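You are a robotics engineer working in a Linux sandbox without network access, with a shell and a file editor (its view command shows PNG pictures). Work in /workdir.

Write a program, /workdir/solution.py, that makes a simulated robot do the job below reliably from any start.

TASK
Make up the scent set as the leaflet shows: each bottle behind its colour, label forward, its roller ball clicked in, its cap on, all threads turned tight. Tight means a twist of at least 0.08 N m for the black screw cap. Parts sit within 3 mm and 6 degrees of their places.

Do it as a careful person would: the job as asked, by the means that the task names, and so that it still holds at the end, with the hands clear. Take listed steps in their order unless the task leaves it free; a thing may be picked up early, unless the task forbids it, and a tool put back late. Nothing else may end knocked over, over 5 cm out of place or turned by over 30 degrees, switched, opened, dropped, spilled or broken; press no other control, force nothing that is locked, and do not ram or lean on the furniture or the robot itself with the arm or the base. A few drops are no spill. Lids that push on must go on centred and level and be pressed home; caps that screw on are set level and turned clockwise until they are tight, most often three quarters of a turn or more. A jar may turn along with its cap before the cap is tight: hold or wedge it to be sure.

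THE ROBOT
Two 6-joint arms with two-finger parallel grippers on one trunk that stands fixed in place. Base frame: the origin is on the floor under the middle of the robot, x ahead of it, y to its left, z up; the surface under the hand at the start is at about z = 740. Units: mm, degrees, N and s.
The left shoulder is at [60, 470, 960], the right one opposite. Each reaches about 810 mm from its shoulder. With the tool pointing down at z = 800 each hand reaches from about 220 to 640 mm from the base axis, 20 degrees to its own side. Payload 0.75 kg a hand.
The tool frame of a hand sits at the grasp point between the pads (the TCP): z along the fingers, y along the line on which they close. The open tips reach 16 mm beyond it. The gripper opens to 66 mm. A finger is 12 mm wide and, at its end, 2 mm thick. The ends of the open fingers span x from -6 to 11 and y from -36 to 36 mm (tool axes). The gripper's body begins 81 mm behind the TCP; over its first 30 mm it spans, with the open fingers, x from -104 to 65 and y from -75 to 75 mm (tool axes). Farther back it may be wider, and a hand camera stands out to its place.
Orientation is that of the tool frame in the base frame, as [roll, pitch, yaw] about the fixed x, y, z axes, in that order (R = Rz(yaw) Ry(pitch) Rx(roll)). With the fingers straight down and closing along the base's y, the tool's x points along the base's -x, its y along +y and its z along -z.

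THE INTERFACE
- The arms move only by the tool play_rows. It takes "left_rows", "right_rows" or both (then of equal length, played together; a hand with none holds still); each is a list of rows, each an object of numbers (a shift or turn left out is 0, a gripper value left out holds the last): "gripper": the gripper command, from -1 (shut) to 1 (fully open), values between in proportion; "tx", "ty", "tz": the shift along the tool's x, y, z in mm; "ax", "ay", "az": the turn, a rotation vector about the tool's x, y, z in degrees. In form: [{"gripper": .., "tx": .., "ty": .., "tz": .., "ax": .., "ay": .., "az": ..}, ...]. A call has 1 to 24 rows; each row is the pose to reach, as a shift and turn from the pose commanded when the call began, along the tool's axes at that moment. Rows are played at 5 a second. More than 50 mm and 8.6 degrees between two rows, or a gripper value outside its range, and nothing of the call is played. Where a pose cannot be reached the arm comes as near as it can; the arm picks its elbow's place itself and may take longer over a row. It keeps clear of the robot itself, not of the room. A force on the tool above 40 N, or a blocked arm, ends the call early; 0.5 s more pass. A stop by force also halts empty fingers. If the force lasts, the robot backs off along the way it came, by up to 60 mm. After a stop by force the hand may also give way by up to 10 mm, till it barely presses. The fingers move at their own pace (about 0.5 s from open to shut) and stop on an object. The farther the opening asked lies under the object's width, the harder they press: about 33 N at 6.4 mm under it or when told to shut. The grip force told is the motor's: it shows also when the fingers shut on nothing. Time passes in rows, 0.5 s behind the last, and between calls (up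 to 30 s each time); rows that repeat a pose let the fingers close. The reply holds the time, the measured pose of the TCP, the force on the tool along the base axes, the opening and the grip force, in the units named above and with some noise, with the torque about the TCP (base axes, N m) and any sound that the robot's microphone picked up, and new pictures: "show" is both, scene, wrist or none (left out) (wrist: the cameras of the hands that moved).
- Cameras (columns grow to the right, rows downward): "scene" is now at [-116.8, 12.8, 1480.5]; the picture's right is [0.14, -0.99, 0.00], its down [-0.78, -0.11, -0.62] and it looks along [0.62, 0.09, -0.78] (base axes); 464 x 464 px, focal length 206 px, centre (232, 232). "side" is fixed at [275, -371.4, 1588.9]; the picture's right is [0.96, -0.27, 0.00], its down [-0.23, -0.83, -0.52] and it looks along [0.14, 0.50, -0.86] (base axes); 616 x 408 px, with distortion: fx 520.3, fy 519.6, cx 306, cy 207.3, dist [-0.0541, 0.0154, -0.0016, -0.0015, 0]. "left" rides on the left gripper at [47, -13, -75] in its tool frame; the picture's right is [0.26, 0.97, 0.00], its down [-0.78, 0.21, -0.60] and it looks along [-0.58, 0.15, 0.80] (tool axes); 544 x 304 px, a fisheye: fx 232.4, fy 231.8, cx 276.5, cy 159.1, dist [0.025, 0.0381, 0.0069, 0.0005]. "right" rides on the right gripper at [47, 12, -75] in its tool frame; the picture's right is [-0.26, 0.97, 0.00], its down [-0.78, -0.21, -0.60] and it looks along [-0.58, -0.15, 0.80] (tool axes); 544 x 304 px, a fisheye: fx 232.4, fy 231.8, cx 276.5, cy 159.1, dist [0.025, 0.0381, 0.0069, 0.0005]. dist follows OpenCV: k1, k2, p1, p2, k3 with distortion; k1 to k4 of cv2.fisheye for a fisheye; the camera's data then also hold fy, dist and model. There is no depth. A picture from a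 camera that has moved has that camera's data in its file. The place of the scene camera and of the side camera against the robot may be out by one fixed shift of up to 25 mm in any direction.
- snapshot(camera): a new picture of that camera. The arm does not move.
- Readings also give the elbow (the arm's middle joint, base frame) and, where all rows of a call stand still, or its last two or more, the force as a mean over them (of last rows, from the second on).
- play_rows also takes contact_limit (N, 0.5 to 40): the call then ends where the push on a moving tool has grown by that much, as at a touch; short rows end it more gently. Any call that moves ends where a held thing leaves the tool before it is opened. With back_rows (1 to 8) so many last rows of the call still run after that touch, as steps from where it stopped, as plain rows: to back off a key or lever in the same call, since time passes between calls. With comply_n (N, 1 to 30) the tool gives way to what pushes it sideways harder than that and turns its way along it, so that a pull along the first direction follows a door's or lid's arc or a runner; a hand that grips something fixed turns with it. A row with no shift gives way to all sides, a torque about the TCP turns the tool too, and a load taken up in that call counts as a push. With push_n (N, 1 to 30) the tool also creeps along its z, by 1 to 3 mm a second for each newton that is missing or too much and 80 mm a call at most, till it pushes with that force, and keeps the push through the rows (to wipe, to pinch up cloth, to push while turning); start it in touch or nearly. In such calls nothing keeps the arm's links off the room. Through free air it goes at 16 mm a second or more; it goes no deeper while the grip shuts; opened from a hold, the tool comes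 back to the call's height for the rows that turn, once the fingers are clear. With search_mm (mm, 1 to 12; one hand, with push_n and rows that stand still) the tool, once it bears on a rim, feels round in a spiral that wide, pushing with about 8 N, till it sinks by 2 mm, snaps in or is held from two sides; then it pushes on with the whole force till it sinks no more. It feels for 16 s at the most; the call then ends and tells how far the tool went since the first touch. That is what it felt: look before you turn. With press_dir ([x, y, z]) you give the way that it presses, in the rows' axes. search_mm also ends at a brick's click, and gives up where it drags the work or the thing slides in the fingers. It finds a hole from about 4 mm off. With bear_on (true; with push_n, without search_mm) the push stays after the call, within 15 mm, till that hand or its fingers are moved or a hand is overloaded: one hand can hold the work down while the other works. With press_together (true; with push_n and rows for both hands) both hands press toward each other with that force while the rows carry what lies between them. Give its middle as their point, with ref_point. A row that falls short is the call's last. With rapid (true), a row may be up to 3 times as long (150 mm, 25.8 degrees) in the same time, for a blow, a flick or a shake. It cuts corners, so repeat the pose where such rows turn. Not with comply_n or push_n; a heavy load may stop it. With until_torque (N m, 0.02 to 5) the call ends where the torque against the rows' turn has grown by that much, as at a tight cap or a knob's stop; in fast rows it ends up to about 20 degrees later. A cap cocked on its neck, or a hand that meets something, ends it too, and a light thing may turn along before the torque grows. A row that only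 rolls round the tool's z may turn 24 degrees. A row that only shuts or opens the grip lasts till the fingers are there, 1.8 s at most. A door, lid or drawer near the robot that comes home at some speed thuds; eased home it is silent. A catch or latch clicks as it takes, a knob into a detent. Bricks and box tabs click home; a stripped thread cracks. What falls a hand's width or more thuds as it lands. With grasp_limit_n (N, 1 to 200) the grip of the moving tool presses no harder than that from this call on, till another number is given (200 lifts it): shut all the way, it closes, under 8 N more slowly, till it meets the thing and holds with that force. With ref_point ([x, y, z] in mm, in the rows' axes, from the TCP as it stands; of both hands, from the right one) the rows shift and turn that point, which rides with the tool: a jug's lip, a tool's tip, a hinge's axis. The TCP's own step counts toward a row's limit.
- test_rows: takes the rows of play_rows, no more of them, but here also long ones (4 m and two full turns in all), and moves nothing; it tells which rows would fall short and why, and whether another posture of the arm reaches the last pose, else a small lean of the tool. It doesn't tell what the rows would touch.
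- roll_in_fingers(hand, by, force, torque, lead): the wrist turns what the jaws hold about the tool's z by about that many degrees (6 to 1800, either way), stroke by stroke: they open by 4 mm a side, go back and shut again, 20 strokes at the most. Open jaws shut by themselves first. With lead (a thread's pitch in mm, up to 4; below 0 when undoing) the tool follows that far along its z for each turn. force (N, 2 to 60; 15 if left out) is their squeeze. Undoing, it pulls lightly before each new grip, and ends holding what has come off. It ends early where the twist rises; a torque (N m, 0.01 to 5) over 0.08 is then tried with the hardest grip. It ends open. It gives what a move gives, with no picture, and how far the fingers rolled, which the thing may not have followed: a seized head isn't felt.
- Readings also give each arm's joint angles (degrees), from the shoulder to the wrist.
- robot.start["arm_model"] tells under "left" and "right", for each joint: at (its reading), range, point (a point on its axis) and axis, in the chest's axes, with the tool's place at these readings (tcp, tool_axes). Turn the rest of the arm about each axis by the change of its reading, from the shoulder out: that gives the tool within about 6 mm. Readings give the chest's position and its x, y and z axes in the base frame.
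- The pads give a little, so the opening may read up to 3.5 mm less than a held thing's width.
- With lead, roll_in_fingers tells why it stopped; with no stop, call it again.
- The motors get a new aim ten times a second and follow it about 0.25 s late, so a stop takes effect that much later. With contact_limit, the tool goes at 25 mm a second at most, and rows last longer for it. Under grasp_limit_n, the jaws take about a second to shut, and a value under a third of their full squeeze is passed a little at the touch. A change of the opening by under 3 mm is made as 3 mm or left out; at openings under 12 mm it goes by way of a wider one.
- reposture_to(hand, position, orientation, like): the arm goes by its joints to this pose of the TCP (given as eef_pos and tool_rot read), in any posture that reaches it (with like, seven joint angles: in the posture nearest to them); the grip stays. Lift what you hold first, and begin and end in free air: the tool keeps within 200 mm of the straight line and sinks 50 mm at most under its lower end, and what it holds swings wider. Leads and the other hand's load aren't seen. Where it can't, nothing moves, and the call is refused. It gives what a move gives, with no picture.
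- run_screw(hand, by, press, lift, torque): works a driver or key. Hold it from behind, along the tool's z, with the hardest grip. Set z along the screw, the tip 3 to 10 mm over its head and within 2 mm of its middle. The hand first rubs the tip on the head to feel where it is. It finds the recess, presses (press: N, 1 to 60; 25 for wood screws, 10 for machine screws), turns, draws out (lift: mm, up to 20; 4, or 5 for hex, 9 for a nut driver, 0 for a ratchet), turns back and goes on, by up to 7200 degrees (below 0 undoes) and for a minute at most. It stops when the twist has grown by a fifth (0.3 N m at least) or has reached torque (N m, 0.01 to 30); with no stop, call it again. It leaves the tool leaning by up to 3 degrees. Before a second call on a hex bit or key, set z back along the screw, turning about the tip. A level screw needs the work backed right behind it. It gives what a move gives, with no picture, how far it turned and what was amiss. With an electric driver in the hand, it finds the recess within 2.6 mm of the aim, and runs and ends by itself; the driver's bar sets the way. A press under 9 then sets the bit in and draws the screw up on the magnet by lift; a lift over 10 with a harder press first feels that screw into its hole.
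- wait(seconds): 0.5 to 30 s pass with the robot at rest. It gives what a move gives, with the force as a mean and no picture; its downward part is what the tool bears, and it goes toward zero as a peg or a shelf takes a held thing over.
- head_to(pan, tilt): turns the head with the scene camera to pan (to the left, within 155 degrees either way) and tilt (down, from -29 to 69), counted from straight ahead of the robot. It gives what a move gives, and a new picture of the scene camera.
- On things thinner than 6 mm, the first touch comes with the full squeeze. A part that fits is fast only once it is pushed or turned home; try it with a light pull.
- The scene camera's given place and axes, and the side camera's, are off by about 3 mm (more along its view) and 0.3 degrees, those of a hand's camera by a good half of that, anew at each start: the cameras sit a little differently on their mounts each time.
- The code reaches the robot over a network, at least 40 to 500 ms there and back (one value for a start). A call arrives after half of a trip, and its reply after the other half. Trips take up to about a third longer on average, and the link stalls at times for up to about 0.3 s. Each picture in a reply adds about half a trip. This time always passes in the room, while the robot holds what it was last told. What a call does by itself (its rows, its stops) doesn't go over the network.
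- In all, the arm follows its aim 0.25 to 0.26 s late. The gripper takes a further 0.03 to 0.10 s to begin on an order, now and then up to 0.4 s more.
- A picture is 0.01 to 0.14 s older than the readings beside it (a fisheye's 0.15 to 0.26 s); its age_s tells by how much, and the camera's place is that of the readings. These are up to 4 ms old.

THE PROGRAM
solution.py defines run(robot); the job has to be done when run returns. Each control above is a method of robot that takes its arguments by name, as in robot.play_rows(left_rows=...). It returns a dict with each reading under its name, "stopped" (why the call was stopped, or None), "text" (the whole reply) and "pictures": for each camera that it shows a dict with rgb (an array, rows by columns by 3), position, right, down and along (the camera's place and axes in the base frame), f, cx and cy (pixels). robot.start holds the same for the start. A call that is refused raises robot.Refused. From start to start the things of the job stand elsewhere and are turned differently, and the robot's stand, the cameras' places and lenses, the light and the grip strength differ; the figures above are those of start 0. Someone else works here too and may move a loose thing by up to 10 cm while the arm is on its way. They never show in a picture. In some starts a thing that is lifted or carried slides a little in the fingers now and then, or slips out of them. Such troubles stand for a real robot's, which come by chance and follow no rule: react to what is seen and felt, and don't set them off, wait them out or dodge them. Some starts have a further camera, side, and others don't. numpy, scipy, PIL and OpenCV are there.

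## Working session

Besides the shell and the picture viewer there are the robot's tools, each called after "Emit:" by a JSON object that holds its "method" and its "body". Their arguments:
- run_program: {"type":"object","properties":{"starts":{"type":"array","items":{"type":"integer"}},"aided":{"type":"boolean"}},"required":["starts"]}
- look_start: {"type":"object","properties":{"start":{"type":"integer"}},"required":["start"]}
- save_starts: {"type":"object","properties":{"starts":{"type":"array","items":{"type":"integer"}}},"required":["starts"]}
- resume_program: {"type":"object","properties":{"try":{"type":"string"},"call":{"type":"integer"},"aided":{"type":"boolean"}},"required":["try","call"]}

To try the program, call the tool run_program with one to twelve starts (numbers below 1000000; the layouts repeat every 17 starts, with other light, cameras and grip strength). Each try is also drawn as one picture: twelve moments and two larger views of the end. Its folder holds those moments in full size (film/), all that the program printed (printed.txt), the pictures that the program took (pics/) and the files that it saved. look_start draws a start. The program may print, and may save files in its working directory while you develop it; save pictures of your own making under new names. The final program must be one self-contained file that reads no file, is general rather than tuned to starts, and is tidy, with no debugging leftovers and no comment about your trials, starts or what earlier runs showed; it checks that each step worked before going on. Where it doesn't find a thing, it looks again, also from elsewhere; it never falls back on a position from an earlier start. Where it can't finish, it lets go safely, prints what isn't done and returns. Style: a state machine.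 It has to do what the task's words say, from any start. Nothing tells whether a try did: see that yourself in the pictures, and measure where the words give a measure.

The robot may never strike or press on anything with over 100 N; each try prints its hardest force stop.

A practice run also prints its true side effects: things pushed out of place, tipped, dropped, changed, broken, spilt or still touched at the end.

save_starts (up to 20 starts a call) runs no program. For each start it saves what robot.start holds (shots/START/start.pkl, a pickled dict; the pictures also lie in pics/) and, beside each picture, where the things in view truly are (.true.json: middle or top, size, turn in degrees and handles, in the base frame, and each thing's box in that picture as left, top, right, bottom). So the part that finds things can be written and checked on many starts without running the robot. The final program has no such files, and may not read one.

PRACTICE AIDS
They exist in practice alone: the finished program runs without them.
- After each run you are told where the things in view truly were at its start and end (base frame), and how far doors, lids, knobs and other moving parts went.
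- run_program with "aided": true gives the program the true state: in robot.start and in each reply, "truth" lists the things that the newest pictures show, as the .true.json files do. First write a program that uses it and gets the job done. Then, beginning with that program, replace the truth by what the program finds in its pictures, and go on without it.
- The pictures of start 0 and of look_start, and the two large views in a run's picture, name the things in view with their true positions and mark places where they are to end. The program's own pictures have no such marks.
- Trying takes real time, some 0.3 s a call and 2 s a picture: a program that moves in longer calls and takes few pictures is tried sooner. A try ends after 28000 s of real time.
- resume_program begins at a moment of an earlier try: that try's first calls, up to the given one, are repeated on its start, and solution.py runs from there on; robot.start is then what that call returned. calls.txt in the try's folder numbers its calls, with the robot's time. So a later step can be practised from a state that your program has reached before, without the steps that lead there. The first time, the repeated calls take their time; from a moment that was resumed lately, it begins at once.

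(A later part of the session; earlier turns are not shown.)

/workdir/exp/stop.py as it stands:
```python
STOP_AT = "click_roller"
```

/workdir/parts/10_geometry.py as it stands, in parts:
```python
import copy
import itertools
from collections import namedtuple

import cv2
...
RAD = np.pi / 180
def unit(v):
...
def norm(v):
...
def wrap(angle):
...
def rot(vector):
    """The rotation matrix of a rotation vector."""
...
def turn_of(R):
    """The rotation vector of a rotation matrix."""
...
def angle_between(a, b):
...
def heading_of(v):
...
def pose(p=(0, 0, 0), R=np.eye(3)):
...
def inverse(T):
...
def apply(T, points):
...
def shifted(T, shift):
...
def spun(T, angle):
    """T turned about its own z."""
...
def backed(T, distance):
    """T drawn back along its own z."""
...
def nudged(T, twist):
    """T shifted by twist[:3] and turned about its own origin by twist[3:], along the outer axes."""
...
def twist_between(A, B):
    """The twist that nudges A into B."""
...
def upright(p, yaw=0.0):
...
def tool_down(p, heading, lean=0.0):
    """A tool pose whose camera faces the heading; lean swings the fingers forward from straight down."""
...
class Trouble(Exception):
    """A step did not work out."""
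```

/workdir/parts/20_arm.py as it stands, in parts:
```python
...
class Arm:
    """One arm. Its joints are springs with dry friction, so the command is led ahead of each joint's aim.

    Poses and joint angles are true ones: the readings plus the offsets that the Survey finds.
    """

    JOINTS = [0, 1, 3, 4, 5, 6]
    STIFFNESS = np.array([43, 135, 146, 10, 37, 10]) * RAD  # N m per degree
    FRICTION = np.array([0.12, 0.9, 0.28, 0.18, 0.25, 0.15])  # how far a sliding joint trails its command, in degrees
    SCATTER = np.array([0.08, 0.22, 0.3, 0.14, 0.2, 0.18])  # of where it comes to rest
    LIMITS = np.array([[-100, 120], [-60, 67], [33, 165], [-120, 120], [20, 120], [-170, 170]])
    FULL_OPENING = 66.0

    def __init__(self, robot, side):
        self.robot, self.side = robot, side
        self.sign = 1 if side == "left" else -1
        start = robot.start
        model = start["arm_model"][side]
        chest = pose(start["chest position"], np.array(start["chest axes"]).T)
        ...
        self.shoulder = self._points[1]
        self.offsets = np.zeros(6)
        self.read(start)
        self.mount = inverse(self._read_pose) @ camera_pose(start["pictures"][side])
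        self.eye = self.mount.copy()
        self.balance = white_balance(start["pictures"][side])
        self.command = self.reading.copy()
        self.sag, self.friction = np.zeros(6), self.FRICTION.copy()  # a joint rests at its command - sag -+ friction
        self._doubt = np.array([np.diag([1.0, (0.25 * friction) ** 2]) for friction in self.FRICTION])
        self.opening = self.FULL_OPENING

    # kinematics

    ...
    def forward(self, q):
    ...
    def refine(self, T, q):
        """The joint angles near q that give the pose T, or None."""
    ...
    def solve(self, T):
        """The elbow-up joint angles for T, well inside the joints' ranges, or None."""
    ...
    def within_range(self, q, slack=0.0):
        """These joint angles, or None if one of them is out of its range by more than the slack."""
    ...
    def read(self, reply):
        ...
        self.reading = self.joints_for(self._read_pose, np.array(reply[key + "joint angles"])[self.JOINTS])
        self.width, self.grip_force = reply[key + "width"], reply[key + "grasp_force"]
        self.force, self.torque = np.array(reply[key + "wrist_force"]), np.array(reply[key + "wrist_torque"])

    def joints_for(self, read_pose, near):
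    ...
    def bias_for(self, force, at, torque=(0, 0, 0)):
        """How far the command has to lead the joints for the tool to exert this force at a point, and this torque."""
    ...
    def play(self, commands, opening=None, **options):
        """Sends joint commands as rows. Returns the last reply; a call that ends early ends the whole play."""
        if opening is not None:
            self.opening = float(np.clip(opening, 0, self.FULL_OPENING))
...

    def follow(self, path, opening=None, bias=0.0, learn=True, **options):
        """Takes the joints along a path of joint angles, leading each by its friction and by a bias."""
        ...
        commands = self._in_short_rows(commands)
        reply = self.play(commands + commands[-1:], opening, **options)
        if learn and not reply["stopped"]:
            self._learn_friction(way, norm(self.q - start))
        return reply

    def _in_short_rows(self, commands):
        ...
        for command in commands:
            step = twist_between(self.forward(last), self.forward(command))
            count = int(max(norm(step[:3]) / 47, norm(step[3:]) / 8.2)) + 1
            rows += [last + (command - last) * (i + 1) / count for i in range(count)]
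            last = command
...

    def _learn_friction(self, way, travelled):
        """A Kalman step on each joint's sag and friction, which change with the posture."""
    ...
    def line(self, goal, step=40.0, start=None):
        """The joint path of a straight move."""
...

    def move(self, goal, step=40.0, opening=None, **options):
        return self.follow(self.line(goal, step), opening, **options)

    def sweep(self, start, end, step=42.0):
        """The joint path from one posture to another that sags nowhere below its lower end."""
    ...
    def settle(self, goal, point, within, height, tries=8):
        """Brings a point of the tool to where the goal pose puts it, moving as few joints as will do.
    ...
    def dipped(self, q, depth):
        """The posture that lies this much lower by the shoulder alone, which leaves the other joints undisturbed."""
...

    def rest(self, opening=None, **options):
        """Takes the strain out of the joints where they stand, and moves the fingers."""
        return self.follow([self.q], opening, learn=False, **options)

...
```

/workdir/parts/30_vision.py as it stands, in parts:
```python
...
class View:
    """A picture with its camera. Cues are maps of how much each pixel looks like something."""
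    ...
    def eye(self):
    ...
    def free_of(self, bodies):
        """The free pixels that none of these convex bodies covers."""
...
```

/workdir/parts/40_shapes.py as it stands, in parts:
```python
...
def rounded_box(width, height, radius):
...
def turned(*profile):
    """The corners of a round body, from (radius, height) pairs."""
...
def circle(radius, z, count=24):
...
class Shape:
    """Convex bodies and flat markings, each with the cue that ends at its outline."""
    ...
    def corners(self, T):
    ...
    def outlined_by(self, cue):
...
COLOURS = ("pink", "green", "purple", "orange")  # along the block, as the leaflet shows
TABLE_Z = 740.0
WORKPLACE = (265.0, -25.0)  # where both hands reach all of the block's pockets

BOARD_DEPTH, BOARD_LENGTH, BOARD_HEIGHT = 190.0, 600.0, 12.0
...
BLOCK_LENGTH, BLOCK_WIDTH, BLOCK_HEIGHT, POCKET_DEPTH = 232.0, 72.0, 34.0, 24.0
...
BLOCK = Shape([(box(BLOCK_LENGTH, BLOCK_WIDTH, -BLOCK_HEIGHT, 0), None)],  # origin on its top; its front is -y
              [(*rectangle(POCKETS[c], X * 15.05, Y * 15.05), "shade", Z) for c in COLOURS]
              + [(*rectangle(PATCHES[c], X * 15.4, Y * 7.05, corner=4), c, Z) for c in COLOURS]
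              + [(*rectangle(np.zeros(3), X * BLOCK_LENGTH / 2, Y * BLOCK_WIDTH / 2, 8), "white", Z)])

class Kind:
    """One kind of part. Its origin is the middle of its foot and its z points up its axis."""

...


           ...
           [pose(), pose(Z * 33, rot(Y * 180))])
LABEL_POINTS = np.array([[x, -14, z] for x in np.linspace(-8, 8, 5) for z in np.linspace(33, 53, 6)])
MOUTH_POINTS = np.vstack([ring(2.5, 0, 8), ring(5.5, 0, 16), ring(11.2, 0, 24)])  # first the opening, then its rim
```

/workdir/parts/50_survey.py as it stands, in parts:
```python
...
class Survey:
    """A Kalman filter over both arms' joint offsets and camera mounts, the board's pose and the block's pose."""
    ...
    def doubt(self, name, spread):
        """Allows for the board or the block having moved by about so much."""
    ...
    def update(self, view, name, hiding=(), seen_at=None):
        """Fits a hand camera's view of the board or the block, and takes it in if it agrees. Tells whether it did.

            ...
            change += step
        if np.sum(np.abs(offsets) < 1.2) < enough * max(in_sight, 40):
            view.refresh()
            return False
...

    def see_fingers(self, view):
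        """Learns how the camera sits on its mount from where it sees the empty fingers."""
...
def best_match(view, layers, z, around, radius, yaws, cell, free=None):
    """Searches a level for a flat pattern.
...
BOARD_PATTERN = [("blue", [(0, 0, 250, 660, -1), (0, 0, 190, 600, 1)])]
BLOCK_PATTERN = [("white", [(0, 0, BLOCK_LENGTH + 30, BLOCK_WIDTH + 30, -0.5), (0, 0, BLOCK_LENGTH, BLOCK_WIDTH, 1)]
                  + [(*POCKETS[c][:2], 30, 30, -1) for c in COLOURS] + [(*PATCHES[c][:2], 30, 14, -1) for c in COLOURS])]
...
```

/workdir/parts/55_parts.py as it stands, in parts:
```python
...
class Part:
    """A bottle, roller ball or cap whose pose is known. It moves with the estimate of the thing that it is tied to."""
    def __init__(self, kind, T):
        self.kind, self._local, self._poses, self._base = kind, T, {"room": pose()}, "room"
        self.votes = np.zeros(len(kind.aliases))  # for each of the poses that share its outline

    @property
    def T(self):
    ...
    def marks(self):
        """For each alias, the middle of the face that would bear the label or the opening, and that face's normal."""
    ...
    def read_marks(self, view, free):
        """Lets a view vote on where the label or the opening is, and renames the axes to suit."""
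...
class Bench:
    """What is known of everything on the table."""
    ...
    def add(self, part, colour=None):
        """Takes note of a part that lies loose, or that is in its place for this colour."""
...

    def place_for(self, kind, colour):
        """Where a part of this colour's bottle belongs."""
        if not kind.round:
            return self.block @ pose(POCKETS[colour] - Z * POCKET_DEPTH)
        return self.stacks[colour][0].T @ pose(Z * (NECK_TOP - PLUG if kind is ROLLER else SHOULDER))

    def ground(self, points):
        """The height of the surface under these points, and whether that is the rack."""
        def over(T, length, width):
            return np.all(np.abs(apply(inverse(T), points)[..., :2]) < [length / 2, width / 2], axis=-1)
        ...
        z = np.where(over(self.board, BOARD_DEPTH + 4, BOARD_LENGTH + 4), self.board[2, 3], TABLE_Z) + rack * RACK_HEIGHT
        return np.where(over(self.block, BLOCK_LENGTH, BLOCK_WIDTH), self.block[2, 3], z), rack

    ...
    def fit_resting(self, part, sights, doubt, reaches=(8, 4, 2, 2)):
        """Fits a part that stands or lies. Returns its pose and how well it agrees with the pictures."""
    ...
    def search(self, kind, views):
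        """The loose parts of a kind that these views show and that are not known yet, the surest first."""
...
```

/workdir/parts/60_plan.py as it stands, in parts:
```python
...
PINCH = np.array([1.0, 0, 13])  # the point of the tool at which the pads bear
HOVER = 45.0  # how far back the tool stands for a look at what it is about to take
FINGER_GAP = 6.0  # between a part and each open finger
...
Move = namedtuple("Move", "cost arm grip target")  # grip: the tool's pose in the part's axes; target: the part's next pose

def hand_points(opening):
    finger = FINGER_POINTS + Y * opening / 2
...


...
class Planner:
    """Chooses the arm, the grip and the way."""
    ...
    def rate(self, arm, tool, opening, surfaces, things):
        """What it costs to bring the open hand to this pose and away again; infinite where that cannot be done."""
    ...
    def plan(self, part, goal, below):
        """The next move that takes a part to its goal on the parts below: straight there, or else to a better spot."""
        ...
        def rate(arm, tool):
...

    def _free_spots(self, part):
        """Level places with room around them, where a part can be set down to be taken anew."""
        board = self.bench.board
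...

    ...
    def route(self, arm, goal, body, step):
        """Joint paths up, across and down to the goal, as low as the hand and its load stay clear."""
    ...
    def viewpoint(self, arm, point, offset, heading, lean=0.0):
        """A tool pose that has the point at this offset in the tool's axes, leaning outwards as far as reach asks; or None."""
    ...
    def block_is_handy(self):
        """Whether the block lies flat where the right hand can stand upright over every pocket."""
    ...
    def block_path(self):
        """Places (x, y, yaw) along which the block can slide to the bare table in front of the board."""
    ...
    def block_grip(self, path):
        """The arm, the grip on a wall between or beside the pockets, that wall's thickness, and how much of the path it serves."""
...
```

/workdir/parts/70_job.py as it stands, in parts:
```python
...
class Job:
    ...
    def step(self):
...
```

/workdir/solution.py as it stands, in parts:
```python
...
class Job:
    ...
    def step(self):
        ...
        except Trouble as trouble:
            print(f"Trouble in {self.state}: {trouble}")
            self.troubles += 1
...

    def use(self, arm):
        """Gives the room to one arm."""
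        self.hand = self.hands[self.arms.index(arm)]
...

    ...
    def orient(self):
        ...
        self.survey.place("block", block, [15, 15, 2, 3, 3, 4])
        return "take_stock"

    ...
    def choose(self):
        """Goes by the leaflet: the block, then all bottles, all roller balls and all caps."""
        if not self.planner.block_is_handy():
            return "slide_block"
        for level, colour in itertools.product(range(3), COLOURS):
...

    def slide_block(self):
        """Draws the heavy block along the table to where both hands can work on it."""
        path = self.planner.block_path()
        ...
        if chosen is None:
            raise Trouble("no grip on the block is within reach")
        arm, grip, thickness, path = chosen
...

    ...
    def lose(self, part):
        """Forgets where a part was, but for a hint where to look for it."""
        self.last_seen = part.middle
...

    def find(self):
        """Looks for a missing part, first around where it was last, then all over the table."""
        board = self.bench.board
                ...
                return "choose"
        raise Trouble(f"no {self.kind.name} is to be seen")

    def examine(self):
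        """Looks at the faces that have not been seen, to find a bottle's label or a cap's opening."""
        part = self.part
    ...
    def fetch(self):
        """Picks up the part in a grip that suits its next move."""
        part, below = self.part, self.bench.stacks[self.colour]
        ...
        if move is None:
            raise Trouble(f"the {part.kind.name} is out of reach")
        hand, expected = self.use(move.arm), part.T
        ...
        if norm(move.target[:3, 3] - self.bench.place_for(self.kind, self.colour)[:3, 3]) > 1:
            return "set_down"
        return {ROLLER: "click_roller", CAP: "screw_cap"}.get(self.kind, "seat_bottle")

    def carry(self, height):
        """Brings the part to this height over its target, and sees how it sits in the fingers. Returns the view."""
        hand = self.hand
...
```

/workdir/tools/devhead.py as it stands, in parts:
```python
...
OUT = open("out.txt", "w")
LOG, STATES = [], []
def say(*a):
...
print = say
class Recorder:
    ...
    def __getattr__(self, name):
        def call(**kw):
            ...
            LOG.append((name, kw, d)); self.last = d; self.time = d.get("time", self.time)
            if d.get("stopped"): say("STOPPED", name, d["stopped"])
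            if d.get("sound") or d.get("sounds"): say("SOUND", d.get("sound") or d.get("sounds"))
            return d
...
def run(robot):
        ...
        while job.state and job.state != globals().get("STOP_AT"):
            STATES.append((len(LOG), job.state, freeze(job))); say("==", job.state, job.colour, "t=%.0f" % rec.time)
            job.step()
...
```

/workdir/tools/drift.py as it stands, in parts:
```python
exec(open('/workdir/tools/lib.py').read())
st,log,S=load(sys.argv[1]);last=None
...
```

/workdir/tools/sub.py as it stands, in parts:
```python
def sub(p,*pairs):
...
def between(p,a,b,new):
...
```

```bash
cd /workdir && cat tools/sub.py && python3 - <<'E'
import sys; sys.path.insert(0,'tools')
from sub import sub, between
sub('parts/20_arm.py',
 ("np.array([43, 135, 146, 10, 37, 10]) * RAD","np.array([65, 240, 230, 15, 40, 10]) * RAD"),
 ("""        self.offsets = np.zeros(6)
        self.read(start)
""","""        self.clockwise = np.eye(6)[5] * np.sign(self._axes[5] @ self._tool[:3, 2])  # a degree of roll, seen from the wrist
        self.offsets, self.sounds = np.zeros(6), ""
        self.read(start)
"""),
 ("""        self.force, self.torque = np.array(reply[key + "wrist_force"]), np.array(reply[key + "wrist_torque"])
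""","""        self.push = reply[key + "wrist_force"][2]  # how hard the tool presses down
        self.twist = float(-turn[:, 2] @ reply[key + "wrist_torque"])  # how hard it turns clockwise
        self.sounds += str(reply.get("heard") or "")
"""),
 ("""        self.width, self.grip_force = reply[key + "width"], reply[key + "grasp_force"]
""","""        self.width = reply[key + "width"]
"""),
 ('''        """Sends joint commands as rows. Returns the last reply; a call that ends early ends the whole play."""
''','''        """Sends joint commands as rows. Tells whether all were played, which only a stop that was asked for may prevent."""
'''),
 ("""                self.command = self.reading.copy()
                break
        return reply
""","""                self.command = self.reading.copy()
                if "until_torque" in options and "torque" in str(reply["stopped"]):
                    return False
                raise Trouble(f"the {self.side} arm fell short: {reply['stopped'] or 'out of reach'}")
        return True
"""),
 ("def follow(self, path, opening=None, bias=0.0, learn=True, **options):","def follow(self, path, opening=None, bias=0.0, learn=True):"),
 ("""        reply = self.play(commands + commands[-1:], opening, **options)
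        if learn and not reply["stopped"]:
            self._learn_friction(way, norm(self.q - start))
        return reply
""","""        self.play(commands + commands[-1:], opening)
        if learn:
            self._learn_friction(way, norm(self.q - start))

    def shift_command(self, change, **options):
        \"\"\"Changes the joints' commands by so much, whatever strain they are under. Tells whether it got there.\"\"\"
        commands = self._in_short_rows([self.command + change])
        return self.play(commands + commands[-1:], **options)
"""),
 ("""    def move(self, goal, step=40.0, opening=None, **options):
        return self.follow(self.line(goal, step), opening, **options)

""",""),
 ("""    def rest(self, opening=None, **options):""","""    def rest(self, opening=None):"""),
 ("""        return self.follow([self.q], opening, learn=False, **options)""","""        self.follow([self.q], opening, learn=False)"""),
 ("""            step = twist_between(self.forward(last), self.forward(command))
            count = int(max(norm(step[:3]) / 47, norm(step[3:]) / 8.2)) + 1
""","""            step = twist_between(self.forward(last), self.forward(command))
            count = int(max(norm(step[:3]) / 47, norm(step[3:]) / 8.2, abs(command[5] - last[5]) / 8.2)) + 1
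"""),
)
between('parts/40_shapes.py','class Kind:','LABEL_POINTS =','''@dataclass(eq=False)
class Kind:
    """One kind of part. Its origin is the middle of its foot and its z points up its axis."""

    name: str
    shape: Shape
    cue: str
    count: int
    height: float
    radius: float
    aliases: list  # the changes of pose that leave its outline as it is
    pinches: tuple  # the heights at which the fingers may take it, the best first
    steepest: int  # how far the tool may lean from its axis while it is put in place
    depth: float  # how far above its place it meets the rim that it has to pass
    overhead: float  # how far above its place it is held for a look at that place

    @property
    def round(self):
        return len(self.aliases) < 4


NECK_TOP, SHOULDER, PLUG = 75.0, 62.0, 8.0


def bottle(colour):
    shape = Shape([(rounded_box(28, SHOULDER, 3), "like " + colour),  # its label is on the -y face
                   (turned((8.5, SHOULDER), (8.5, 74.5), (8, NECK_TOP)), "like " + colour)],
                  [(*circle(5.9, NECK_TOP), "shade", Z)])
    return Kind(f"{colour} bottle", shape, colour, count=1, height=NECK_TOP, radius=14.0,
                aliases=[upright(np.zeros(3), yaw) for yaw in (0, 90, 180, 270)],
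                pinches=(46.0,), steepest=36, depth=POCKET_DEPTH, overhead=46.0)


BOTTLES = {colour: bottle(colour) for colour in COLOURS}
ROLLER = Kind("roller ball", Shape([(turned((4.6, 0), (5.55, 1), (5.55, PLUG)), "plain"),
                                    (turned((8, PLUG), (8, 17.6), (5, 21)), "plain"),
                                    (turned((4.6, 21), (3.5, 22.6), (2, 23.6), (0.1, 24)), None)]),
              "white", count=4, height=24.0, radius=8.0, aliases=[pose()],
              pinches=(13.5, 15.0, 16.0), steepest=36, depth=PLUG, overhead=40.0)
CAP = Kind("cap", Shape([(turned((12.9, 0), (12.9, 31.8), (11.7, 33)), "black")]),
           "black", count=4, height=33.0, radius=12.7, aliases=[pose(), pose(Z * 33, rot(Y * 180))],
           pinches=(18.0,), steepest=12, depth=12.5, overhead=54.0)
''')
sub('parts/10_geometry.py',("from collections import namedtuple\n","from collections import Counter, namedtuple\nfrom dataclasses import dataclass\n"))
sub('parts/55_parts.py',
 ("self.stacks[colour][0].T @ pose(Z * (NECK_TOP - PLUG if kind is ROLLER else SHOULDER))","self.stacks[colour][0].T @ pose(Z * (NECK_TOP - kind.depth))"),
 ("""        self.votes = np.zeros(len(kind.aliases))  # for each of the poses that share its outline
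""","""        self.votes = np.zeros(len(kind.aliases))  # for each of the poses that share its outline
        self.fast = False  # whether it is seated, clicked in or screwed tight
"""))
sub('parts/50_survey.py',
 ("""        if np.sum(np.abs(offsets) < 1.2) < enough * max(in_sight, 40):
""","""        if np.sum(np.abs(offsets) < 1.2) < enough * max(in_sight, 40) or change @ np.linalg.solve(prior, change) > 70:
            print("rejected", name, np.sum(np.abs(offsets) < 1.2), in_sight, change @ np.linalg.solve(prior, change))
"""))
E
sed -n 1,30p parts/50_survey.py >/dev/null; grep -n "until_torque\|stopped" runs/0*/out.txt | head
```

```text
def sub(p,*pairs):
    s=open(p).read()
    for a,b in pairs:
        assert a in s,(p,a)
        s=s.replace(a,b)
    open(p,'w').write(s)
def between(p,a,b,new):
    s=open(p).read();i=s.index(a);j=s.index(b,i+1) if b else len(s)
    open(p,'w').write(s[:i]+new+s[j:])
runs/005_start5/out.txt:11:           t=14.4 p=[424.2  79.  801.2] e=[-1.4  1.7 10.4] eR=[0.49 0.1  0.4 ] F=[ 1.2 -0.8 -1.5] T=[-0.3  -0.14  0.01] w=37.0 g=0.0 stop=stopped in row 1 (left hand): the force on the tool passed its limit at 40 N (the readings are from after the stop); the commanded pose is now the measured one
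runs/006_start5/out.txt:22:move       t=32.0 p=[422.1  85.8 789.3] e=[ 84.8 -13.1 -60.2] eR=[  1.89   6.97 -64.07] F=[-15.2  16.5  -7.1] T=[-0.46 -0.27 -0.01] w=25.4 g=32.6 stop=stopped in row 2 (left hand): the force on the tool passed its limit at 40 N (the readings are from after the stop); the commanded pose is now the measured one
runs/006_start5/out.txt:24:lower      t=35.9 p=[426.4  85.4 786.3] e=[ 89.1 -13.5  14.8] eR=[  1.39   5.28 -66.33] F=[-1.5  0.8  1.6] T=[-0.53 -0.21 -0.06] w=25.4 g=32.6 stop=stopped in row 11 (left hand): the force on the tool passed its limit at 56 N (the readings are from after the stop); the commanded pose is now the measured one
runs/011_start0/out.txt:71:[107] STOPPED play_rows stopped in row 6 (left hand): the held thing left the tool; the commanded pose is now the measured one
runs/016_start0/out.txt:40:[49] STOPPED play_rows stopped in row 4 (left hand): the held thing left the tool; the commanded pose is now the measured one
runs/018_start1/out.txt:13:[20] STOPPED play_rows stopped in row 2 (right hand): the force on the tool passed its limit at 40 N (the readings are from after the stop); the commanded pose is now the measured one
runs/018_start1/out.txt:15:[20] ['stopped', 'text', 'time', 'left_eef_pos', 'left_tool_rot', 'left_wrist_force', 'left_wrist_torque', 'left_width', 'left_grasp_force', 'left_joint angles', 'left_elbow', 'right_eef_pos', 'right_tool_rot', 'right_wrist_force', 'right_wrist_torque', 'right_width', 'right_grasp_force', 'right_joint angles', 'right_elbow', "right joints allow a turn about the tool's z of", 'chest position', 'chest axes', 'head pan, tilt', 'stops so far', 'stopped in row 2 (right hand)', 'truth', 'pictures']
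runs/023_start1/out.txt:66:[74] STOPPED play_rows stopped in row 2 (right hand): the held thing left the tool; the commanded pose is now the measured one
```

```bash
cd /workdir && python3 - <<'E'
import sys; sys.path.insert(0,'tools')
from sub import sub, between
sub('parts/20_arm.py',("""                if "until_torque" in options and "torque" in str(reply["stopped"]):
""","""                if "until_torque" in options and not re.search("force on the tool|left the tool|None", str(reply["stopped"])):
"""))
sub('parts/10_geometry.py',("import itertools\n","import itertools\nimport re\n"))
sub('parts/60_plan.py',
("""    def _free_spots(self, part):
""","""    def upright_move(self, part, stack, arms):
        \"\"\"The first of these arms that can take a part in its place from straight above, with its wrist wound back.\"\"\"
        surfaces, things = self.surfaces(), self.things(stack)
        for arm, spin in itertools.product(arms, (0, 180)):
            q = arm.solve(spun(part.T, spin) @ tool_down(Z * part.kind.pinches[0], 0) @ pose(-PINCH))
            if q is not None:
                tool = arm.forward(q - arm.clockwise * (arm.clockwise @ q + STROKE / 2))
                grip = tool_down(Z * part.kind.pinches[0], heading_of(-(inverse(part.T) @ tool)[:3, 0])) @ pose(-AXIAL_PINCH)
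                if self.rate(arm, part.T @ grip, 2 * (part.kind.radius + FINGER_GAP), surfaces, things) < np.inf:
                    return Move(0, arm, grip, part.T)
        return None

    def move_aside(self, arm, part, in_hand):
        \"\"\"A move that stands or lays the held part on a free spot, in the grip that it has; or None.\"\"\"
        surfaces, things, grip = self.surfaces(), self.things(), inverse(in_hand)
        lying = angle_between((arm.T @ in_hand)[:3, 2], Z) > 45
        for spot in self._free_spots(part):
            poses = [rot(Z * yaw) for yaw in range(0, 360, 30)]
            now = arm.T @ in_hand
            level = rot(np.cross(now[:3, 2], now[:3, 2] * [1, 1, 0] if lying else Z) / RAD) @ now[:3, :3]
            middle = self.bench.ground(spot)[0] + (part.kind.radius if lying else part.kind.height / 2)
            targets = [pose([*spot[:2], middle], R @ level) @ pose(-Z * part.kind.height / 2) for R in poses]
            costs = [self.rate(arm, T @ grip, 2 * (part.kind.radius + FINGER_GAP), surfaces, things) for T in targets]
            if min(costs) < np.inf:
                return Move(min(costs), arm, grip, targets[int(np.argmin(costs))])
        return None

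    def _free_spots(self, part):
"""),
("""HOVER = 45.0 ""","""AXIAL_PINCH = np.array([0.4, 0, 13])  # the same for a part that is to turn about the wrist's axis
STROKE = 320.0  # how far the wrist rolls in one go
HOVER = 45.0 """))
E
cat > parts/65_hand.py <<'E'
# ---------------------------------------------------------------- handling

class Hand:
    """An arm with its camera and with the part that it holds."""

    def __init__(self, arm, planner):
        self.arm, self.planner, self.bench = arm, planner, planner.bench
        self.held, self.in_hand = None, None  # the part, and its pose in the tool's axes
        self.parked = False

    def look(self):
        return View(self.arm.robot.snapshot(camera=self.arm.side)["pictures"][self.arm.side], self.arm)

    def go(self, path, opening=None, learn=True):
        """Follows a joint path."""
        self.parked = False
        self.arm.follow(path, opening, learn=learn)
        if self.held and not self.holds():
            raise Trouble(f"the {self.held.kind.name} is no longer between the fingers")

    def move(self, goal, step=40.0, opening=None):
        self.go(self.arm.line(goal, step), opening)

    def travel(self, goal, opening=None):
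        """Goes to a pose, over whatever stands in between."""
        body = hand_points(max(self.arm.width, opening or 0))
        if self.held:
            body = np.vstack([body] + self.held.kind.shape.corners(self.in_hand))
        up, across, down = self.planner.route(self.arm, goal, body, 25.0 if self.held else 42.0)
        if up:
            self.go(up)
        self.go(across, opening)
        if down:
            self.move(goal)

    def park(self):
        if not self.parked:
            self.travel(parking(self.arm))
            self.parked = True

    def view_of(self, point, distance, heading, lean=0.0):
        """A view of a point from about this far beyond the fingers; None if the arm cannot get there."""
        goal = self.planner.viewpoint(self.arm, point, np.array([-0.15 * distance, 0, distance]), heading, lean)
        if goal is None:
            return None
        self.travel(goal, None if self.held else Arm.FULL_OPENING)
        return self.look()

    def heading_to(self, point):
        return heading_of(point - self.arm.shoulder)

    # holding

    @property
    def load(self):
        """The pose of the held part."""
        return self.arm.T @ self.in_hand

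    @property
    def lean(self):
        return angle_between(self.arm.T[:3, 2], -Z)

    def holds(self):
        return self.arm.width > 7

    def close_on(self, tool, width, clearance, height=2.5):
        """Comes down along the tool's axis, centring the fingers before they pass the thing's top, and shuts them."""
        arm = self.arm
        self.move(backed(tool, clearance), step=15)
        arm.settle(backed(tool, clearance), PINCH, within=2.0, height=5.0)
        self.move(tool, step=9)
        arm.settle(tool, PINCH, within=1.2, height=height, tries=12)
        arm.rest(0)
        if not width - 6 < arm.width < width + 2.5:
            raise Trouble(f"the fingers closed to {arm.width:.0f} mm on a thing of {width:.0f} mm")

    def take(self, part, grip):
        """Grips a part that has just been seen."""
        kind = part.kind
        self.close_on(part.T @ grip, 2 * kind.radius, kind.height - kind.pinches[0] + 10, 1.5 if kind is ROLLER else 2.5)
        in_hand = inverse(self.arm.T) @ part.T
        self.held, self.in_hand = part, shifted(in_hand, -Y * apply(in_hand, apply(grip, PINCH))[1])

    def see_held(self, view):
        """Measures how the part sits between the fingers, where it may have slid or swivelled."""
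        shape, sights = self.held.kind.shape.outlined_by("any"), [(view.in_hand(), view.free)]
        T, score = shape.fit(self.in_hand, sights, [1.5, 0.4, 0.7, 1, 2, 1.5], (4, 2, 2), PINCH)
        down, kept = -self.arm.T[2, :3], score
        for slide, swivel in itertools.product((0, 3, 6), (0, -10, 10)) if score < 0.8 else ():
            guess = nudged(pose(PINCH), np.r_[slide * down, Y * swivel]) @ pose(-PINCH) @ self.in_hand
            other, agreement = shape.fit(guess, sights, [2.5, 0.4, 2.5, 1, 6, 1.5], (8, 4, 2, 2), PINCH)
            if agreement > max(score, kept + 0.12):
                T, score = other, agreement
        print("  held", round(kept, 2), round(score, 2), twist_between(self.in_hand, T))
        self.in_hand = T

    def release(self):
        """Opens the fingers a little and backs away. A held part keeps the pose in which it was left."""
        arm = self.arm
        if self.held:
            self.held.T, self.held = self.load, None
        if arm.opening == 0:
            arm.rest()
            arm.rest(arm.width + 2 * FINGER_GAP + 2)
        self.back_away()

    def back_away(self):
        arm = self.arm
        for goal in (backed(arm.T, HOVER), shifted(arm.T, Z * 35)):
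            if arm.within_range(arm.refine(goal, arm.q), slack=8) is not None:
                return self.move(goal, step=15)

    # putting in place

    def tool_for(self, target):
        """The tool pose that puts the held part at the target; a round part keeps the turn about its axis that it has."""
        if self.held.kind.round:
            target = pose(target[:3, 3], rot(np.cross(self.load[:3, 2], target[:3, 2]) / RAD) @ self.load[:3, :3])
        return target @ inverse(self.in_hand)

    def height_over(self, target):
        return self.load[2, 3] - target[2, 3]

    def sink(self, depth, rows=4):
        """Goes down by the shoulder alone, so that a part which meets a rim stays where it is."""
        self.go(list(np.linspace(self.arm.q, self.arm.dipped(self.arm.q, depth), rows + 1)[1:]), learn=False)

    def dip(self, target, start, end, within):
        """Centres the held part a little higher than start over the target, and sinks it to end. Returns the height reached."""
        arm = self.arm
        posture = arm.line(shifted(self.tool_for(target), Z * start))[-1]
        above = arm.forward(arm.dipped(posture, -5))
        self.move(above, step=6)
        arm.settle(above, self.in_hand[:3, 3], within, height=2.0)
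        print("  above", self.load[:3, 3] - (above @ self.in_hand)[:3, 3])
        self.sink(self.height_over(target) - end)
        print("  dipped", self.load[:3, 3] - target[:3, 3], arm.push)
        return self.height_over(target)

    def press(self):
        """Presses the held part straight down, harder by steps, until it snaps home or the force is all that is allowed."""
        arm, foot = self.arm, self.load[:3, 3]
        self.sink(3, rows=1)
        for _ in range(12):
            print("  press", self.load[:3, 3] - foot, arm.push, arm.sounds)
            if "snap" in arm.sounds or arm.push > 35:
                break
            arm.shift_command(arm.bias_for(-Z * min(6, 0.8 * (37 - arm.push)), foot))

    def screw(self):
        """Turns the held cap clockwise under a light push, for one stroke of the wrist. Tells whether it came tight."""
        arm = self.arm

        def room():
            return STROKE / 2 - arm.clockwise @ arm.q

        self.sink(3, rows=1)
        while room() > 5:
            arm.shift_command(arm.clockwise * room(), until_torque=0.1)
            twists = [0.0, 0.0, arm.twist]
            while max(twists[-3:]) > 0.11 and room() > -5:
                print("  twist", room(), twists[-1], arm.command - arm.reading)
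                if twists[-1] > 0.33 or min(twists[-3:]) > TIGHT:
                    arm.shift_command(arm.clockwise * (arm.clockwise @ (arm.reading - arm.command) - 5))
                    return True
                arm.shift_command(arm.clockwise * 3)
                twists.append(arm.twist)
        return False

    def drag(self, grip, path):
        """Slides the block, which the fingers hold by a wall, along places (x, y, yaw)."""
        arm, poses = self.arm, self.bench.survey.poses
        metric, effort, index = np.array([1, 1, 60 * RAD]), 4.0, 0  # a turn counts as the way that the block's weight goes
        tilt = turn_of(poses["block"][:3, :3] @ rot(-Z * heading_of(poses["block"][:3, 0])))
        held = inverse(arm.T) @ poses["block"]

        def place():
            block = arm.T @ held
            return np.r_[block[:2, 3], path[index][2] + wrap(heading_of(block[:3, 0]) - path[index][2])]

        try:
            for _ in range(3 * len(path)):
                now = place()
                while index < len(path) - 1 and norm((path[index] - now) * metric) < 18:
                    index += 1
                step = (path[index] - now) * metric
                if norm(step) < 8 or effort > 20 or arm.width < 15:
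                    break
                way, block, site = unit(step), arm.T @ held, apply(inverse(held), PINCH)
                goal = now + way * min(norm(step), 25) / metric
                goal = pose([*goal[:2], 0], rot(tilt * (1 - index / len(path))) @ rot(Z * goal[2]))
                pinch = np.r_[apply(goal, site)[:2], apply(block, site)[2] - 1.5]
                pull = effort * way * min(1, norm(step) / 20)
                path_of_arm = arm.line(shifted(goal @ grip, pinch - apply(goal @ grip, PINCH)), 8)
                arm.follow(path_of_arm, bias=arm.bias_for([*pull[:2], 0], block[:3, 3], Z * pull[2] * 0.06), learn=False)
                gone = (place() - now) * metric @ way
                effort = max(0.0, effort + np.clip((min(norm(step), 25) - gone) / 8, -3, 2))
                view = self.look()
                seen, score = BLOCK.fit(arm.T @ held, [(view, view.free)], [2, 2, 2, 4, 4, 3], (10, 5, 2, 2), apply(arm.T, PINCH))
                print("  drag", index, len(path), place(), block[2, 3], gone, effort, score, turn_of(arm.T @ inverse(seen @ grip)))
                if score > 0.6:
                    held = inverse(arm.T) @ seen
        finally:
            poses["block"] = arm.T @ held


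E
cat > parts/70_job.py <<'E'
# ---------------------------------------------------------------- the job

class Job:
    """The state machine. Each state is a method that returns the name of the next one."""

    def __init__(self, robot):
        self.robot = robot
        self.arms = [Arm(robot, "left"), Arm(robot, "right")]
        self.survey = Survey(self.arms)
        self.bench = Bench(self.survey)
        self.planner = Planner(self.bench, self.arms)
        self.hands = [Hand(arm, self.planner) for arm in self.arms]
        self.hand = self.hands[0]
        self.colour, self.kind, self.part, self.move = None, None, None, None  # the step of the leaflet that is in hand
        self.block_known, self.stock_taken, self.last_seen = False, False, None
        self.visits, self.given_up = Counter(), set()
        self.state = "orient"

    def run(self):
        while self.state:
            self.step()

    def step(self):
        self.visits[self.state] += 1
        self.visits[self.state, self.colour, self.kind] += 1
        try:
            self.state = getattr(self, self.state)()
        except (Trouble, self.robot.Refused) as trouble:
            print(f"Trouble in {self.state}: {trouble}")
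            self.state = "recover" if self.visits["recover"] < 40 else None

    def tried(self, state):
        """How often a state has been entered for the step that is in hand."""
        return self.visits[state, self.colour, self.kind]

    def use(self, arm):
        """Gives the room to one arm."""
        other = self.hands[1 - self.arms.index(arm)]
        self.hand = other
        other.park()
        self.hand = self.hands[self.arms.index(arm)]
        return self.hand

    def nearest_first(self, point):
        return sorted(self.arms, key=lambda arm: norm(arm.shoulder - point))

    def choose(self):
        """Goes by the leaflet: the block, then all bottles, all roller balls and all caps."""
        if self.visits["choose"] > 250 or self.visits["recover"] > 30:
            return "finish"
        if not self.block_known:
            return "locate_block" if self.visits["locate_block"] < 8 else "finish"
        if not self.stock_taken:
            return "take_stock"
        if not self.planner.block_is_handy() and self.visits["slide_block"] < 8:
            return "slide_block"
        for level, colour in itertools.product(range(3), COLOURS):
            stack = self.bench.stacks[colour]
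            if colour in self.given_up or len(stack) > level and stack[level].fast:
                continue
            self.colour, self.kind = colour, (BOTTLES[colour], ROLLER, CAP)[level]
            if self.tried("recover") > 7:
                self.given_up.add(colour)
                continue
            if len(stack) > level:
                self.part = stack[level]
                return "click_roller" if self.kind is ROLLER else "screw_cap"
            parts = [part for part in self.bench.loose if part.kind is self.kind]
            if not parts:
                return "find"
            self.part = min(parts, key=lambda part: part.middle[0] + 2 * part.tilt)
            return "fetch" if self.part.sure else "examine"
        return "finish"

    # getting to know the table

    def orient(self):
        """Clears the scene camera's view and finds the board."""
        for hand in self.hands:
            arm = hand.arm
            self.survey.see_fingers(View(self.robot.start["pictures"][arm.side], arm))
            hand.go(arm.sweep(arm.q, arm.solve(parking(arm))))
            hand.parked = True
        view = self.scene()
        board, score = best_match(view, BOARD_PATTERN, TABLE_Z + BOARD_HEIGHT, (480, 70), 200, range(-30, 31, 2), 6)
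        print("board", score)
        self.survey.place("board", board, [15, 15, 0.3, 0.1, 0.1, 2])
        self.survey.place("block", shifted(board, Z * BLOCK_HEIGHT), np.ones(6))
        return "locate_block"

    def scene(self):
        return View(self.robot.snapshot(camera="scene")["pictures"]["scene"])

    def areas(self):
        """Points from over which the whole of the table within reach can be seen."""
        on_board = [apply(self.bench.board, [0, y, 15]) for y in (0, 220, -220)]
        return on_board + [np.array([280, y, TABLE_Z + 15]) for y in (-30, 220, -250)]

    def locate_block(self):
        """Looks for the block with the scene camera, and where that fails with the hands' cameras."""
        for hand in self.hands:
            hand.park()
        for area in [None] + self.areas():
            if area is None:
                view, around, radius = self.scene(), (400, 30), 280
            else:
                hand = self.use(self.nearest_first(area)[0])
                view, around, radius = hand.view_of(area, 200, hand.heading_to(area), 10), area, 160
            if view is None:
                continue
            block, score = best_match(view, BLOCK_PATTERN, TABLE_Z + BLOCK_HEIGHT + 8, around, radius, range(0, 360, 5), 4)
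            print("locate", area, score, block[:3, 3], heading_of(block[:3, 0]))
            if score > 0.12:
                block[2, 3] = self.bench.ground(block[:3, 3], bare=True)[0] + BLOCK_HEIGHT
                if self.block_found_at(block):
                    return "choose"
        raise Trouble("the block is not to be seen")

    def block_found_at(self, rough):
        """Measures the block, and with it the arms, from three sides with each hand. Tells whether the views agree."""
        self.survey.place("block", rough, [20, 20, 5, 3, 3, 6])
        agreed = 0
        for arm in sorted(self.nearest_first(rough[:3, 3]), key=lambda arm: self.hands[self.arms.index(arm)].parked):
            hand, locked = self.use(arm), False
            for heading, distance in ((0, 150), (70, 100), (-70, 100)):
                block = self.bench.block
                view = hand.view_of(block[:3, 3], distance, hand.heading_to(block[:3, 3]) + heading * arm.sign)
                if view is None:
                    continue
                seen_at, yaws = block, heading_of(block[:3, 0]) + np.arange(-14, 15, 2)
                if not locked:
                    seen_at, score = best_match(view, BLOCK_PATTERN, block[2, 3], block[:3, 3], 70, yaws, 2.5)
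                    print("match", score, twist_between(block, seen_at))
                hiding = [corners for part in self.bench.loose for corners in part.corners]
                hiding += [apply(seen_at @ inverse(block), corners) for part in self.bench.placed for corners in part.corners]
                if self.survey.update(view, "block", hiding, None if locked else seen_at):
                    agreed, locked = agreed + 1, True
                    if not self.stock_taken:
                        self.survey.update(view, "board", BLOCK.corners(self.bench.block))
                print("block", agreed, arm.offsets, self.bench.block[:3, 3])
            if not agreed:
                break
        self.block_known = agreed >= 2
        return self.block_known

    def take_stock(self):
        """Finds the parts at each end of the board."""
        for arm in sorted(self.arms, key=lambda arm: arm is not self.hand.arm):
            hand = self.use(arm)
            middle = apply(self.bench.board, [0, 220 * arm.sign, 15 + 10 * arm.sign])
            views = [view for view in (hand.view_of(middle, 150, heading * arm.sign, 15) for heading in (-80, 0, 80)) if view]
            for view in views:
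                self.survey.update(view, "board", BLOCK.corners(self.bench.block))
            for kind in BOTTLES.values() if arm.side == "left" else (CAP, ROLLER):
                self.take_note(kind, views)
        self.stock_taken = True
        return "choose"

    def take_note(self, kind, views):
        """Adds the missing parts of a kind that these views show. Tells whether there were any."""
        missing = kind.count - sum(part.kind is kind for part in self.bench.parts)
        found = self.bench.search(kind, views)[:missing] if missing and views else []
        for part in found:
            self.bench.add(part)
        for part in found:
            for view, free in self.bench.sights(part, views):
                part.read_marks(view, free)
            print("found", kind.name, part.middle, round(part.tilt), part.votes)
        return bool(found)

    def slide_block(self):
        """Draws the heavy block along the table to where both hands can work on it."""
        path = self.planner.block_path()
        chosen = self.planner.block_grip(path)
        if chosen is None:
            raise Trouble("no grip on the block is within reach")
        arm, grip, thickness, path = chosen
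        hand = self.use(arm)
        hand.travel(backed(self.bench.block @ grip, HOVER + 10), thickness + 2 * FINGER_GAP)
        self.see_block(hand.look())
        self.block_known = False
        hand.close_on(self.bench.block @ grip, thickness, 20)
        try:
            hand.drag(grip, path)
        except Trouble as trouble:
            print(f"The block was not drawn all the way: {trouble}")
        hand.release()
        self.survey.doubt("board", [2, 2, 0, 0, 0, 0.4])
        self.block_found_at(self.bench.block)
        return "choose"

    # looking closely

    def hidden_by_load(self, view):
        return self.hand.held.kind.shape.corners(view.tool @ self.hand.in_hand) if self.hand.held else []

    def see_block(self, view):
        """Corrects the block's pose by a close view, from the posture in which the hand is about to act."""
        hiding = [corners for part in self.bench.parts for corners in part.corners] + self.hidden_by_load(view)
        block, score = BLOCK.fit(self.bench.block, [(view, view.free_of(hiding))], [3, 3, 0.7, 0, 0, 1.5])
        print("  block", round(score, 2), twist_between(self.bench.block, block))
        if score < 0.45:
            self.block_known = False
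            raise Trouble("the block is not where it was")
        self.survey.poses["block"] = block

    def see_part(self, part, view, doubt=5.0):
        """Corrects the pose of a part that stands or lies by a close view. Tells whether it is there."""
        sights = self.bench.sights(part, [view], self.hidden_by_load(view))
        T, score = None, 0.0
        for shift in (0, X, -X, Y, -Y) if sights else ():
            guess = Part(part.kind, shifted(part.T, 1.5 * doubt * shift))
            fit = self.bench.fit_resting(guess, sights, doubt, (12, 6, 3, 2) if doubt > 2 else (6, 3, 2))
            T, score = max((T, score), fit, key=lambda fit: fit[1])
            if score > 0.75:
                break
        print("  see", part.kind.name, round(score, 2), twist_between(part.T, T) if score else None)
        if score < 0.55:
            return False
        part.T = T
        part.read_marks(*sights[0])
        return True

    def see_on_bottle(self, part, view):
        """Corrects the poses of the block, a bottle and the part on it. Returns how high that sits; None if it is not there."""
        self.see_block(view)
        seat = self.bench.place_for(part.kind, self.colour)
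        part.T = pose(seat[:3, 3] + Z * np.clip(part.T[2, 3] - seat[2, 3], 0, part.kind.depth), seat)
        self.see_part(self.bench.stacks[self.colour][0], view, 1.5)
        seat, sights = self.bench.place_for(part.kind, self.colour), self.bench.sights(part, [view])
        fits = [part.kind.shape.fit(shifted(seat, Z * height), sights, [0.6, 0.6, 3, 0, 0, 0], (6, 3, 2), sunk=PLUG * (part.kind is ROLLER))
                for height in (part.T[2, 3] - seat[2, 3], 0, part.kind.depth / 2, part.kind.depth) if sights]
        T, score = max(fits, key=lambda fit: fit[1], default=(None, 0.0))
        print("  on bottle", round(score, 2), twist_between(seat, T), "bottle", twist_between(self.bench.place_for(BOTTLES[self.colour], self.colour), self.bench.stacks[self.colour][0].T))
        if score < 0.45:
            return None
        part.T = T
        return T[2, 3] - seat[2, 3]

    # fetching

    def lose(self, part):
        """Forgets where a part was, but for a hint where to look for it."""
        print(f"The {part.kind.name} is not where it was.")
        self.last_seen = part.middle
        self.bench.forget(part)
        return "find"

    def find(self):
        """Looks for a missing part, first around where it was last, then all over the table."""
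        areas = self.areas()
        if self.last_seen is not None:
            areas = [np.r_[self.last_seen[:2], areas[0][2]]] + sorted(areas, key=lambda area: norm(area - self.last_seen))
        swing = 25 * self.tried("find") % 75
        for area in areas:
            hand = self.use(self.nearest_first(area)[0])
            views = [hand.view_of(area, 150, hand.heading_to(area) + heading + swing, 15) for heading in (-100, -25, 50)]
            if self.take_note(self.kind, [view for view in views if view]):
                return "choose"
        if any(part.kind is self.kind for part in self.bench.loose):
            return "choose"
        raise Trouble(f"no {self.kind.name} is to be seen")

    def examine(self):
        """Looks at the faces that have not been seen, to find a bottle's label or a cap's opening."""
        part = self.part
        hand = self.use(self.nearest_first(part.middle)[0])
        for _ in range(4):
            outward = hand.heading_to(part.middle)
            faces = [(vote - abs(wrap(heading_of(-normal) - outward)) / 1800, heading_of(-normal))
                     for vote, (_, normal) in zip(part.votes, part.marks()) if normal[2] > -0.5]
            view = hand.view_of(part.middle, 70, max(faces)[1], 15)
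            if view and not self.see_part(part, view):
                return self.lose(part)
            print("examine", part.votes)
            if part.sure:
                return "fetch"
        raise Trouble(f"it is not clear which way the {part.kind.name} faces")

    def fetch(self):
        """Picks up the part in a grip that suits its next move."""
        part, place = self.part, self.bench.place_for(self.kind, self.colour)
        self.move = move = self.planner.plan(part, place, self.bench.stacks[self.colour])
        if move is None:
            raise Trouble(f"the {part.kind.name} is out of reach")
        hand, expected = self.use(move.arm), part.T
        hand.travel(backed(part.T @ move.grip, HOVER), 2 * (part.kind.radius + FINGER_GAP))
        if not self.see_part(part, hand.look()):
            return self.lose(part)
        change = twist_between(expected, part.T)
        if norm(change[:3]) > 14 or norm(change[3:]) > 15 or not part.sure:
            return "choose"
        hand.take(part, move.grip)
        print("took", part.kind.name, hand.arm.side, hand.arm.width, hand.in_hand[:3, 3], inverse(move.grip)[:3, 3])
        self.bench.forget(part)
        hand.move(shifted(hand.arm.T, Z * 28), step=8)
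        return "insert" if norm(move.target[:3, 3] - place[:3, 3]) < 1 else "set_down"

    def carry(self, height):
        """Brings the part to this height over its target, and sees how it sits in the fingers. Returns the view."""
        hand = self.hand
        hand.travel(shifted(self.move.target @ self.move.grip, Z * height))
        view = hand.look()
        hand.see_held(view)
        return view

    def set_down(self):
        """Puts the part on a free spot, from where it can be taken in a better grip."""
        hand, part = self.hand, self.hand.held
        self.carry(25)
        hand.dip(self.move.target, 0, -3, within=2.0)
        hand.release()
        part.T = pose(np.r_[part.T[:2, 3], self.move.target[2, 3]], self.move.target)
        self.bench.add(part)
        return "choose"

    # assembling

    def insert(self):
        """Puts the held part into its pocket, into the bottle's neck or over it."""
        hand, kind, stack = self.hand, self.kind, self.bench.stacks[self.colour]
        view = self.carry(kind.overhead)
        self.see_block(view)
        if stack:
            self.see_part(stack[0], view, 1.5)
        target = self.bench.place_for(kind, self.colour)
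        if kind is CAP:
            over_ball = shifted(hand.tool_for(target), Z * 34)
            hand.move(over_ball, step=10)
            hand.arm.settle(over_ball, hand.in_hand[:3, 3], within=1.5, height=3.0)
        hand.arm.sounds = ""
        if not any(hand.dip(target, kind.depth, kind.depth - 8, 0.7 if kind.round else 1.0) < kind.depth - 3 for _ in range(3)):
            raise Trouble(f"the {kind.name} does not go into its place")
        self.part.T = hand.load
        self.bench.add(self.part, self.colour)
        if not kind.round:
            return "seat_bottle"
        if kind is CAP or hand.lean > 15:
            hand.release()
        return "click_roller" if kind is ROLLER else "screw_cap"

    def seat_bottle(self):
        """Lowers the bottle to the bottom of its pocket and checks how it stands."""
        hand, part = self.hand, self.part
        target = self.bench.place_for(self.kind, self.colour)
        hand.go(hand.arm.line(hand.tool_for(target), 4), learn=False)
        hand.sink(hand.height_over(target) + 3, rows=1)
        hand.release()
        part.T = target
        if not self.see_part(part, hand.look(), 2.5):
            return self.lose(part)
        error = twist_between(target, part.T)
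        part.fast = norm(error[:3]) < 4 and norm(error[3:]) < 10
        if not part.fast:
            self.bench.forget(part)
            self.bench.add(part)
        return "choose"

    def take_in_place(self):
        """Grips the roller ball or cap that sits on its bottle from straight above. Tells whether it is there."""
        part, arms = self.part, sorted(self.arms, key=lambda arm: arm is not self.hand.arm)
        move = self.planner.upright_move(part, self.bench.stacks[self.colour], arms)
        if move is None:
            raise Trouble(f"no hand can stand upright over the {self.colour} bottle")
        hand = self.use(move.arm)
        hand.travel(backed(part.T @ move.grip, HOVER), 2 * (part.kind.radius + FINGER_GAP))
        turn = part.T[:3, :3] @ move.grip[:3, :3]
        if self.see_on_bottle(part, hand.look()) is None:
            return False
        hand.take(part, pose(apply(move.grip, AXIAL_PINCH), part.T[:3, :3].T @ turn) @ pose(-AXIAL_PINCH))
        print("  took", hand.arm.width, hand.in_hand[:3, 3], hand.arm.q)
        return True

    def click_roller(self):
        """Presses the roller ball home. It has to be heard to snap, or to bear the full push twice and then sit low."""
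        part = self.part
        if not self.hand.held and not self.take_in_place():
            return self.lose(part)
        hand = self.hand
        hand.press()
        snapped = "snap" in hand.arm.sounds
        hand.release()
        height = self.see_on_bottle(part, hand.look())
        if height is None:
            return self.lose(part)
        part.fast = height < 4 if snapped else height < 2 and self.tried("click_roller") > 2
        if not part.fast:
            raise Trouble("the roller ball has not clicked in")
        return "choose"

    def screw_cap(self):
        """Gives the cap one stroke. It is done when the twist has risen and it sits down on the bottle's shoulder."""
        part = self.part
        if not self.take_in_place():
            return self.lose(part)
        hand = self.hand
        tight = hand.screw()
        hand.release()
        if not tight and self.tried("screw_cap") < 9:
            return "screw_cap"
        height = self.see_on_bottle(part, hand.look())
        part.fast = tight and height is not None and height < 4
        if not part.fast:
            raise Trouble("the cap is not screwed home")
        return "choose"

    # ending

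    def recover(self):
        """Gets the hand clear. A part that is still loose in the fingers is tried again, or else put aside."""
        hand, part = self.hand, self.hand.held
        if part and part not in self.bench.placed and hand.holds():
            hand.move(shifted(hand.arm.T, Z * 30), step=10)
            if self.block_known and 0 < self.tried("insert") % 3:
                return "insert"
            self.move = self.planner.move_aside(hand.arm, part, hand.in_hand)
            return "set_down" if self.move else "insert"
        hand.release()
        if part and part not in self.bench.placed:
            return self.lose(part)
        return "choose"

    def finish(self):
        for hand in self.hands:
            hand.park()
        for colour, stack in self.bench.stacks.items():
            done = sum(part.fast for part in stack)
            if done < 3:
                print(f"Not done for the {colour} bottle: {', '.join(STEPS[done:])}.")


def run(robot):
    Job(robot).run()
E
python3 - <<'E'
import sys; sys.path.insert(0,'/workdir/tools')
from sub import sub, between
sub('/workdir/parts/40_shapes.py',('''TABLE_Z = 740.0
''','''STEPS = ("standing it in its pocket", "clicking its roller ball in", "screwing its cap tight")
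TIGHT = 0.17  # the wrist's twist in N m that leaves, beyond its own friction, well over the 0.08 N m that is asked for
TABLE_Z = 740.0
'''))
sub('/workdir/parts/55_parts.py',
('''    def place_for(self, kind, colour):
''','''    def forget(self, part):
        for parts in [self.loose, *self.stacks.values()]:
            if part in parts:
                parts.remove(part)

    def place_for(self, kind, colour):
'''),
('''    def ground(self, points):
        """The height of the surface under these points, and whether that is the rack."""
''','''    def ground(self, points, bare=False):
        """The height of the surface under these points, without the block if bare, and whether that is the rack."""
'''),
("np.where(over(self.block, BLOCK_LENGTH, BLOCK_WIDTH), self.block[2, 3], z), rack","np.where(over(self.block, BLOCK_LENGTH, BLOCK_WIDTH) & (not bare), self.block[2, 3], z), rack"))
sub('/workdir/parts/60_plan.py',('''def hand_points(opening):''','''def parking(arm):
    return tool_down([330, 440 * arm.sign, 990], 0)


def hand_points(opening):'''))
sub('/workdir/tools/devhead.py',('''if d.get("sound") or d.get("sounds"): say("SOUND", d.get("sound") or d.get("sounds"))''','''if d.get("heard"): say("HEARD", d["heard"])'''),
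 ('''say("STOPPED", name, d["stopped"])''','''say("STOPPED", name, d["stopped"][:150])'''),
 ('''say("==", job.state, job.colour, "t=%.0f" % rec.time)''','''say("==", job.state, job.colour, "t=%.0f" % rec.time, "real %.0f" % (time.time() - T0))'''),
 ('''LOG, STATES = [], []''','''LOG, STATES, T0 = [], [], time.time()'''))
E
tools/build.sh
```

```text
2057 solution.py
```

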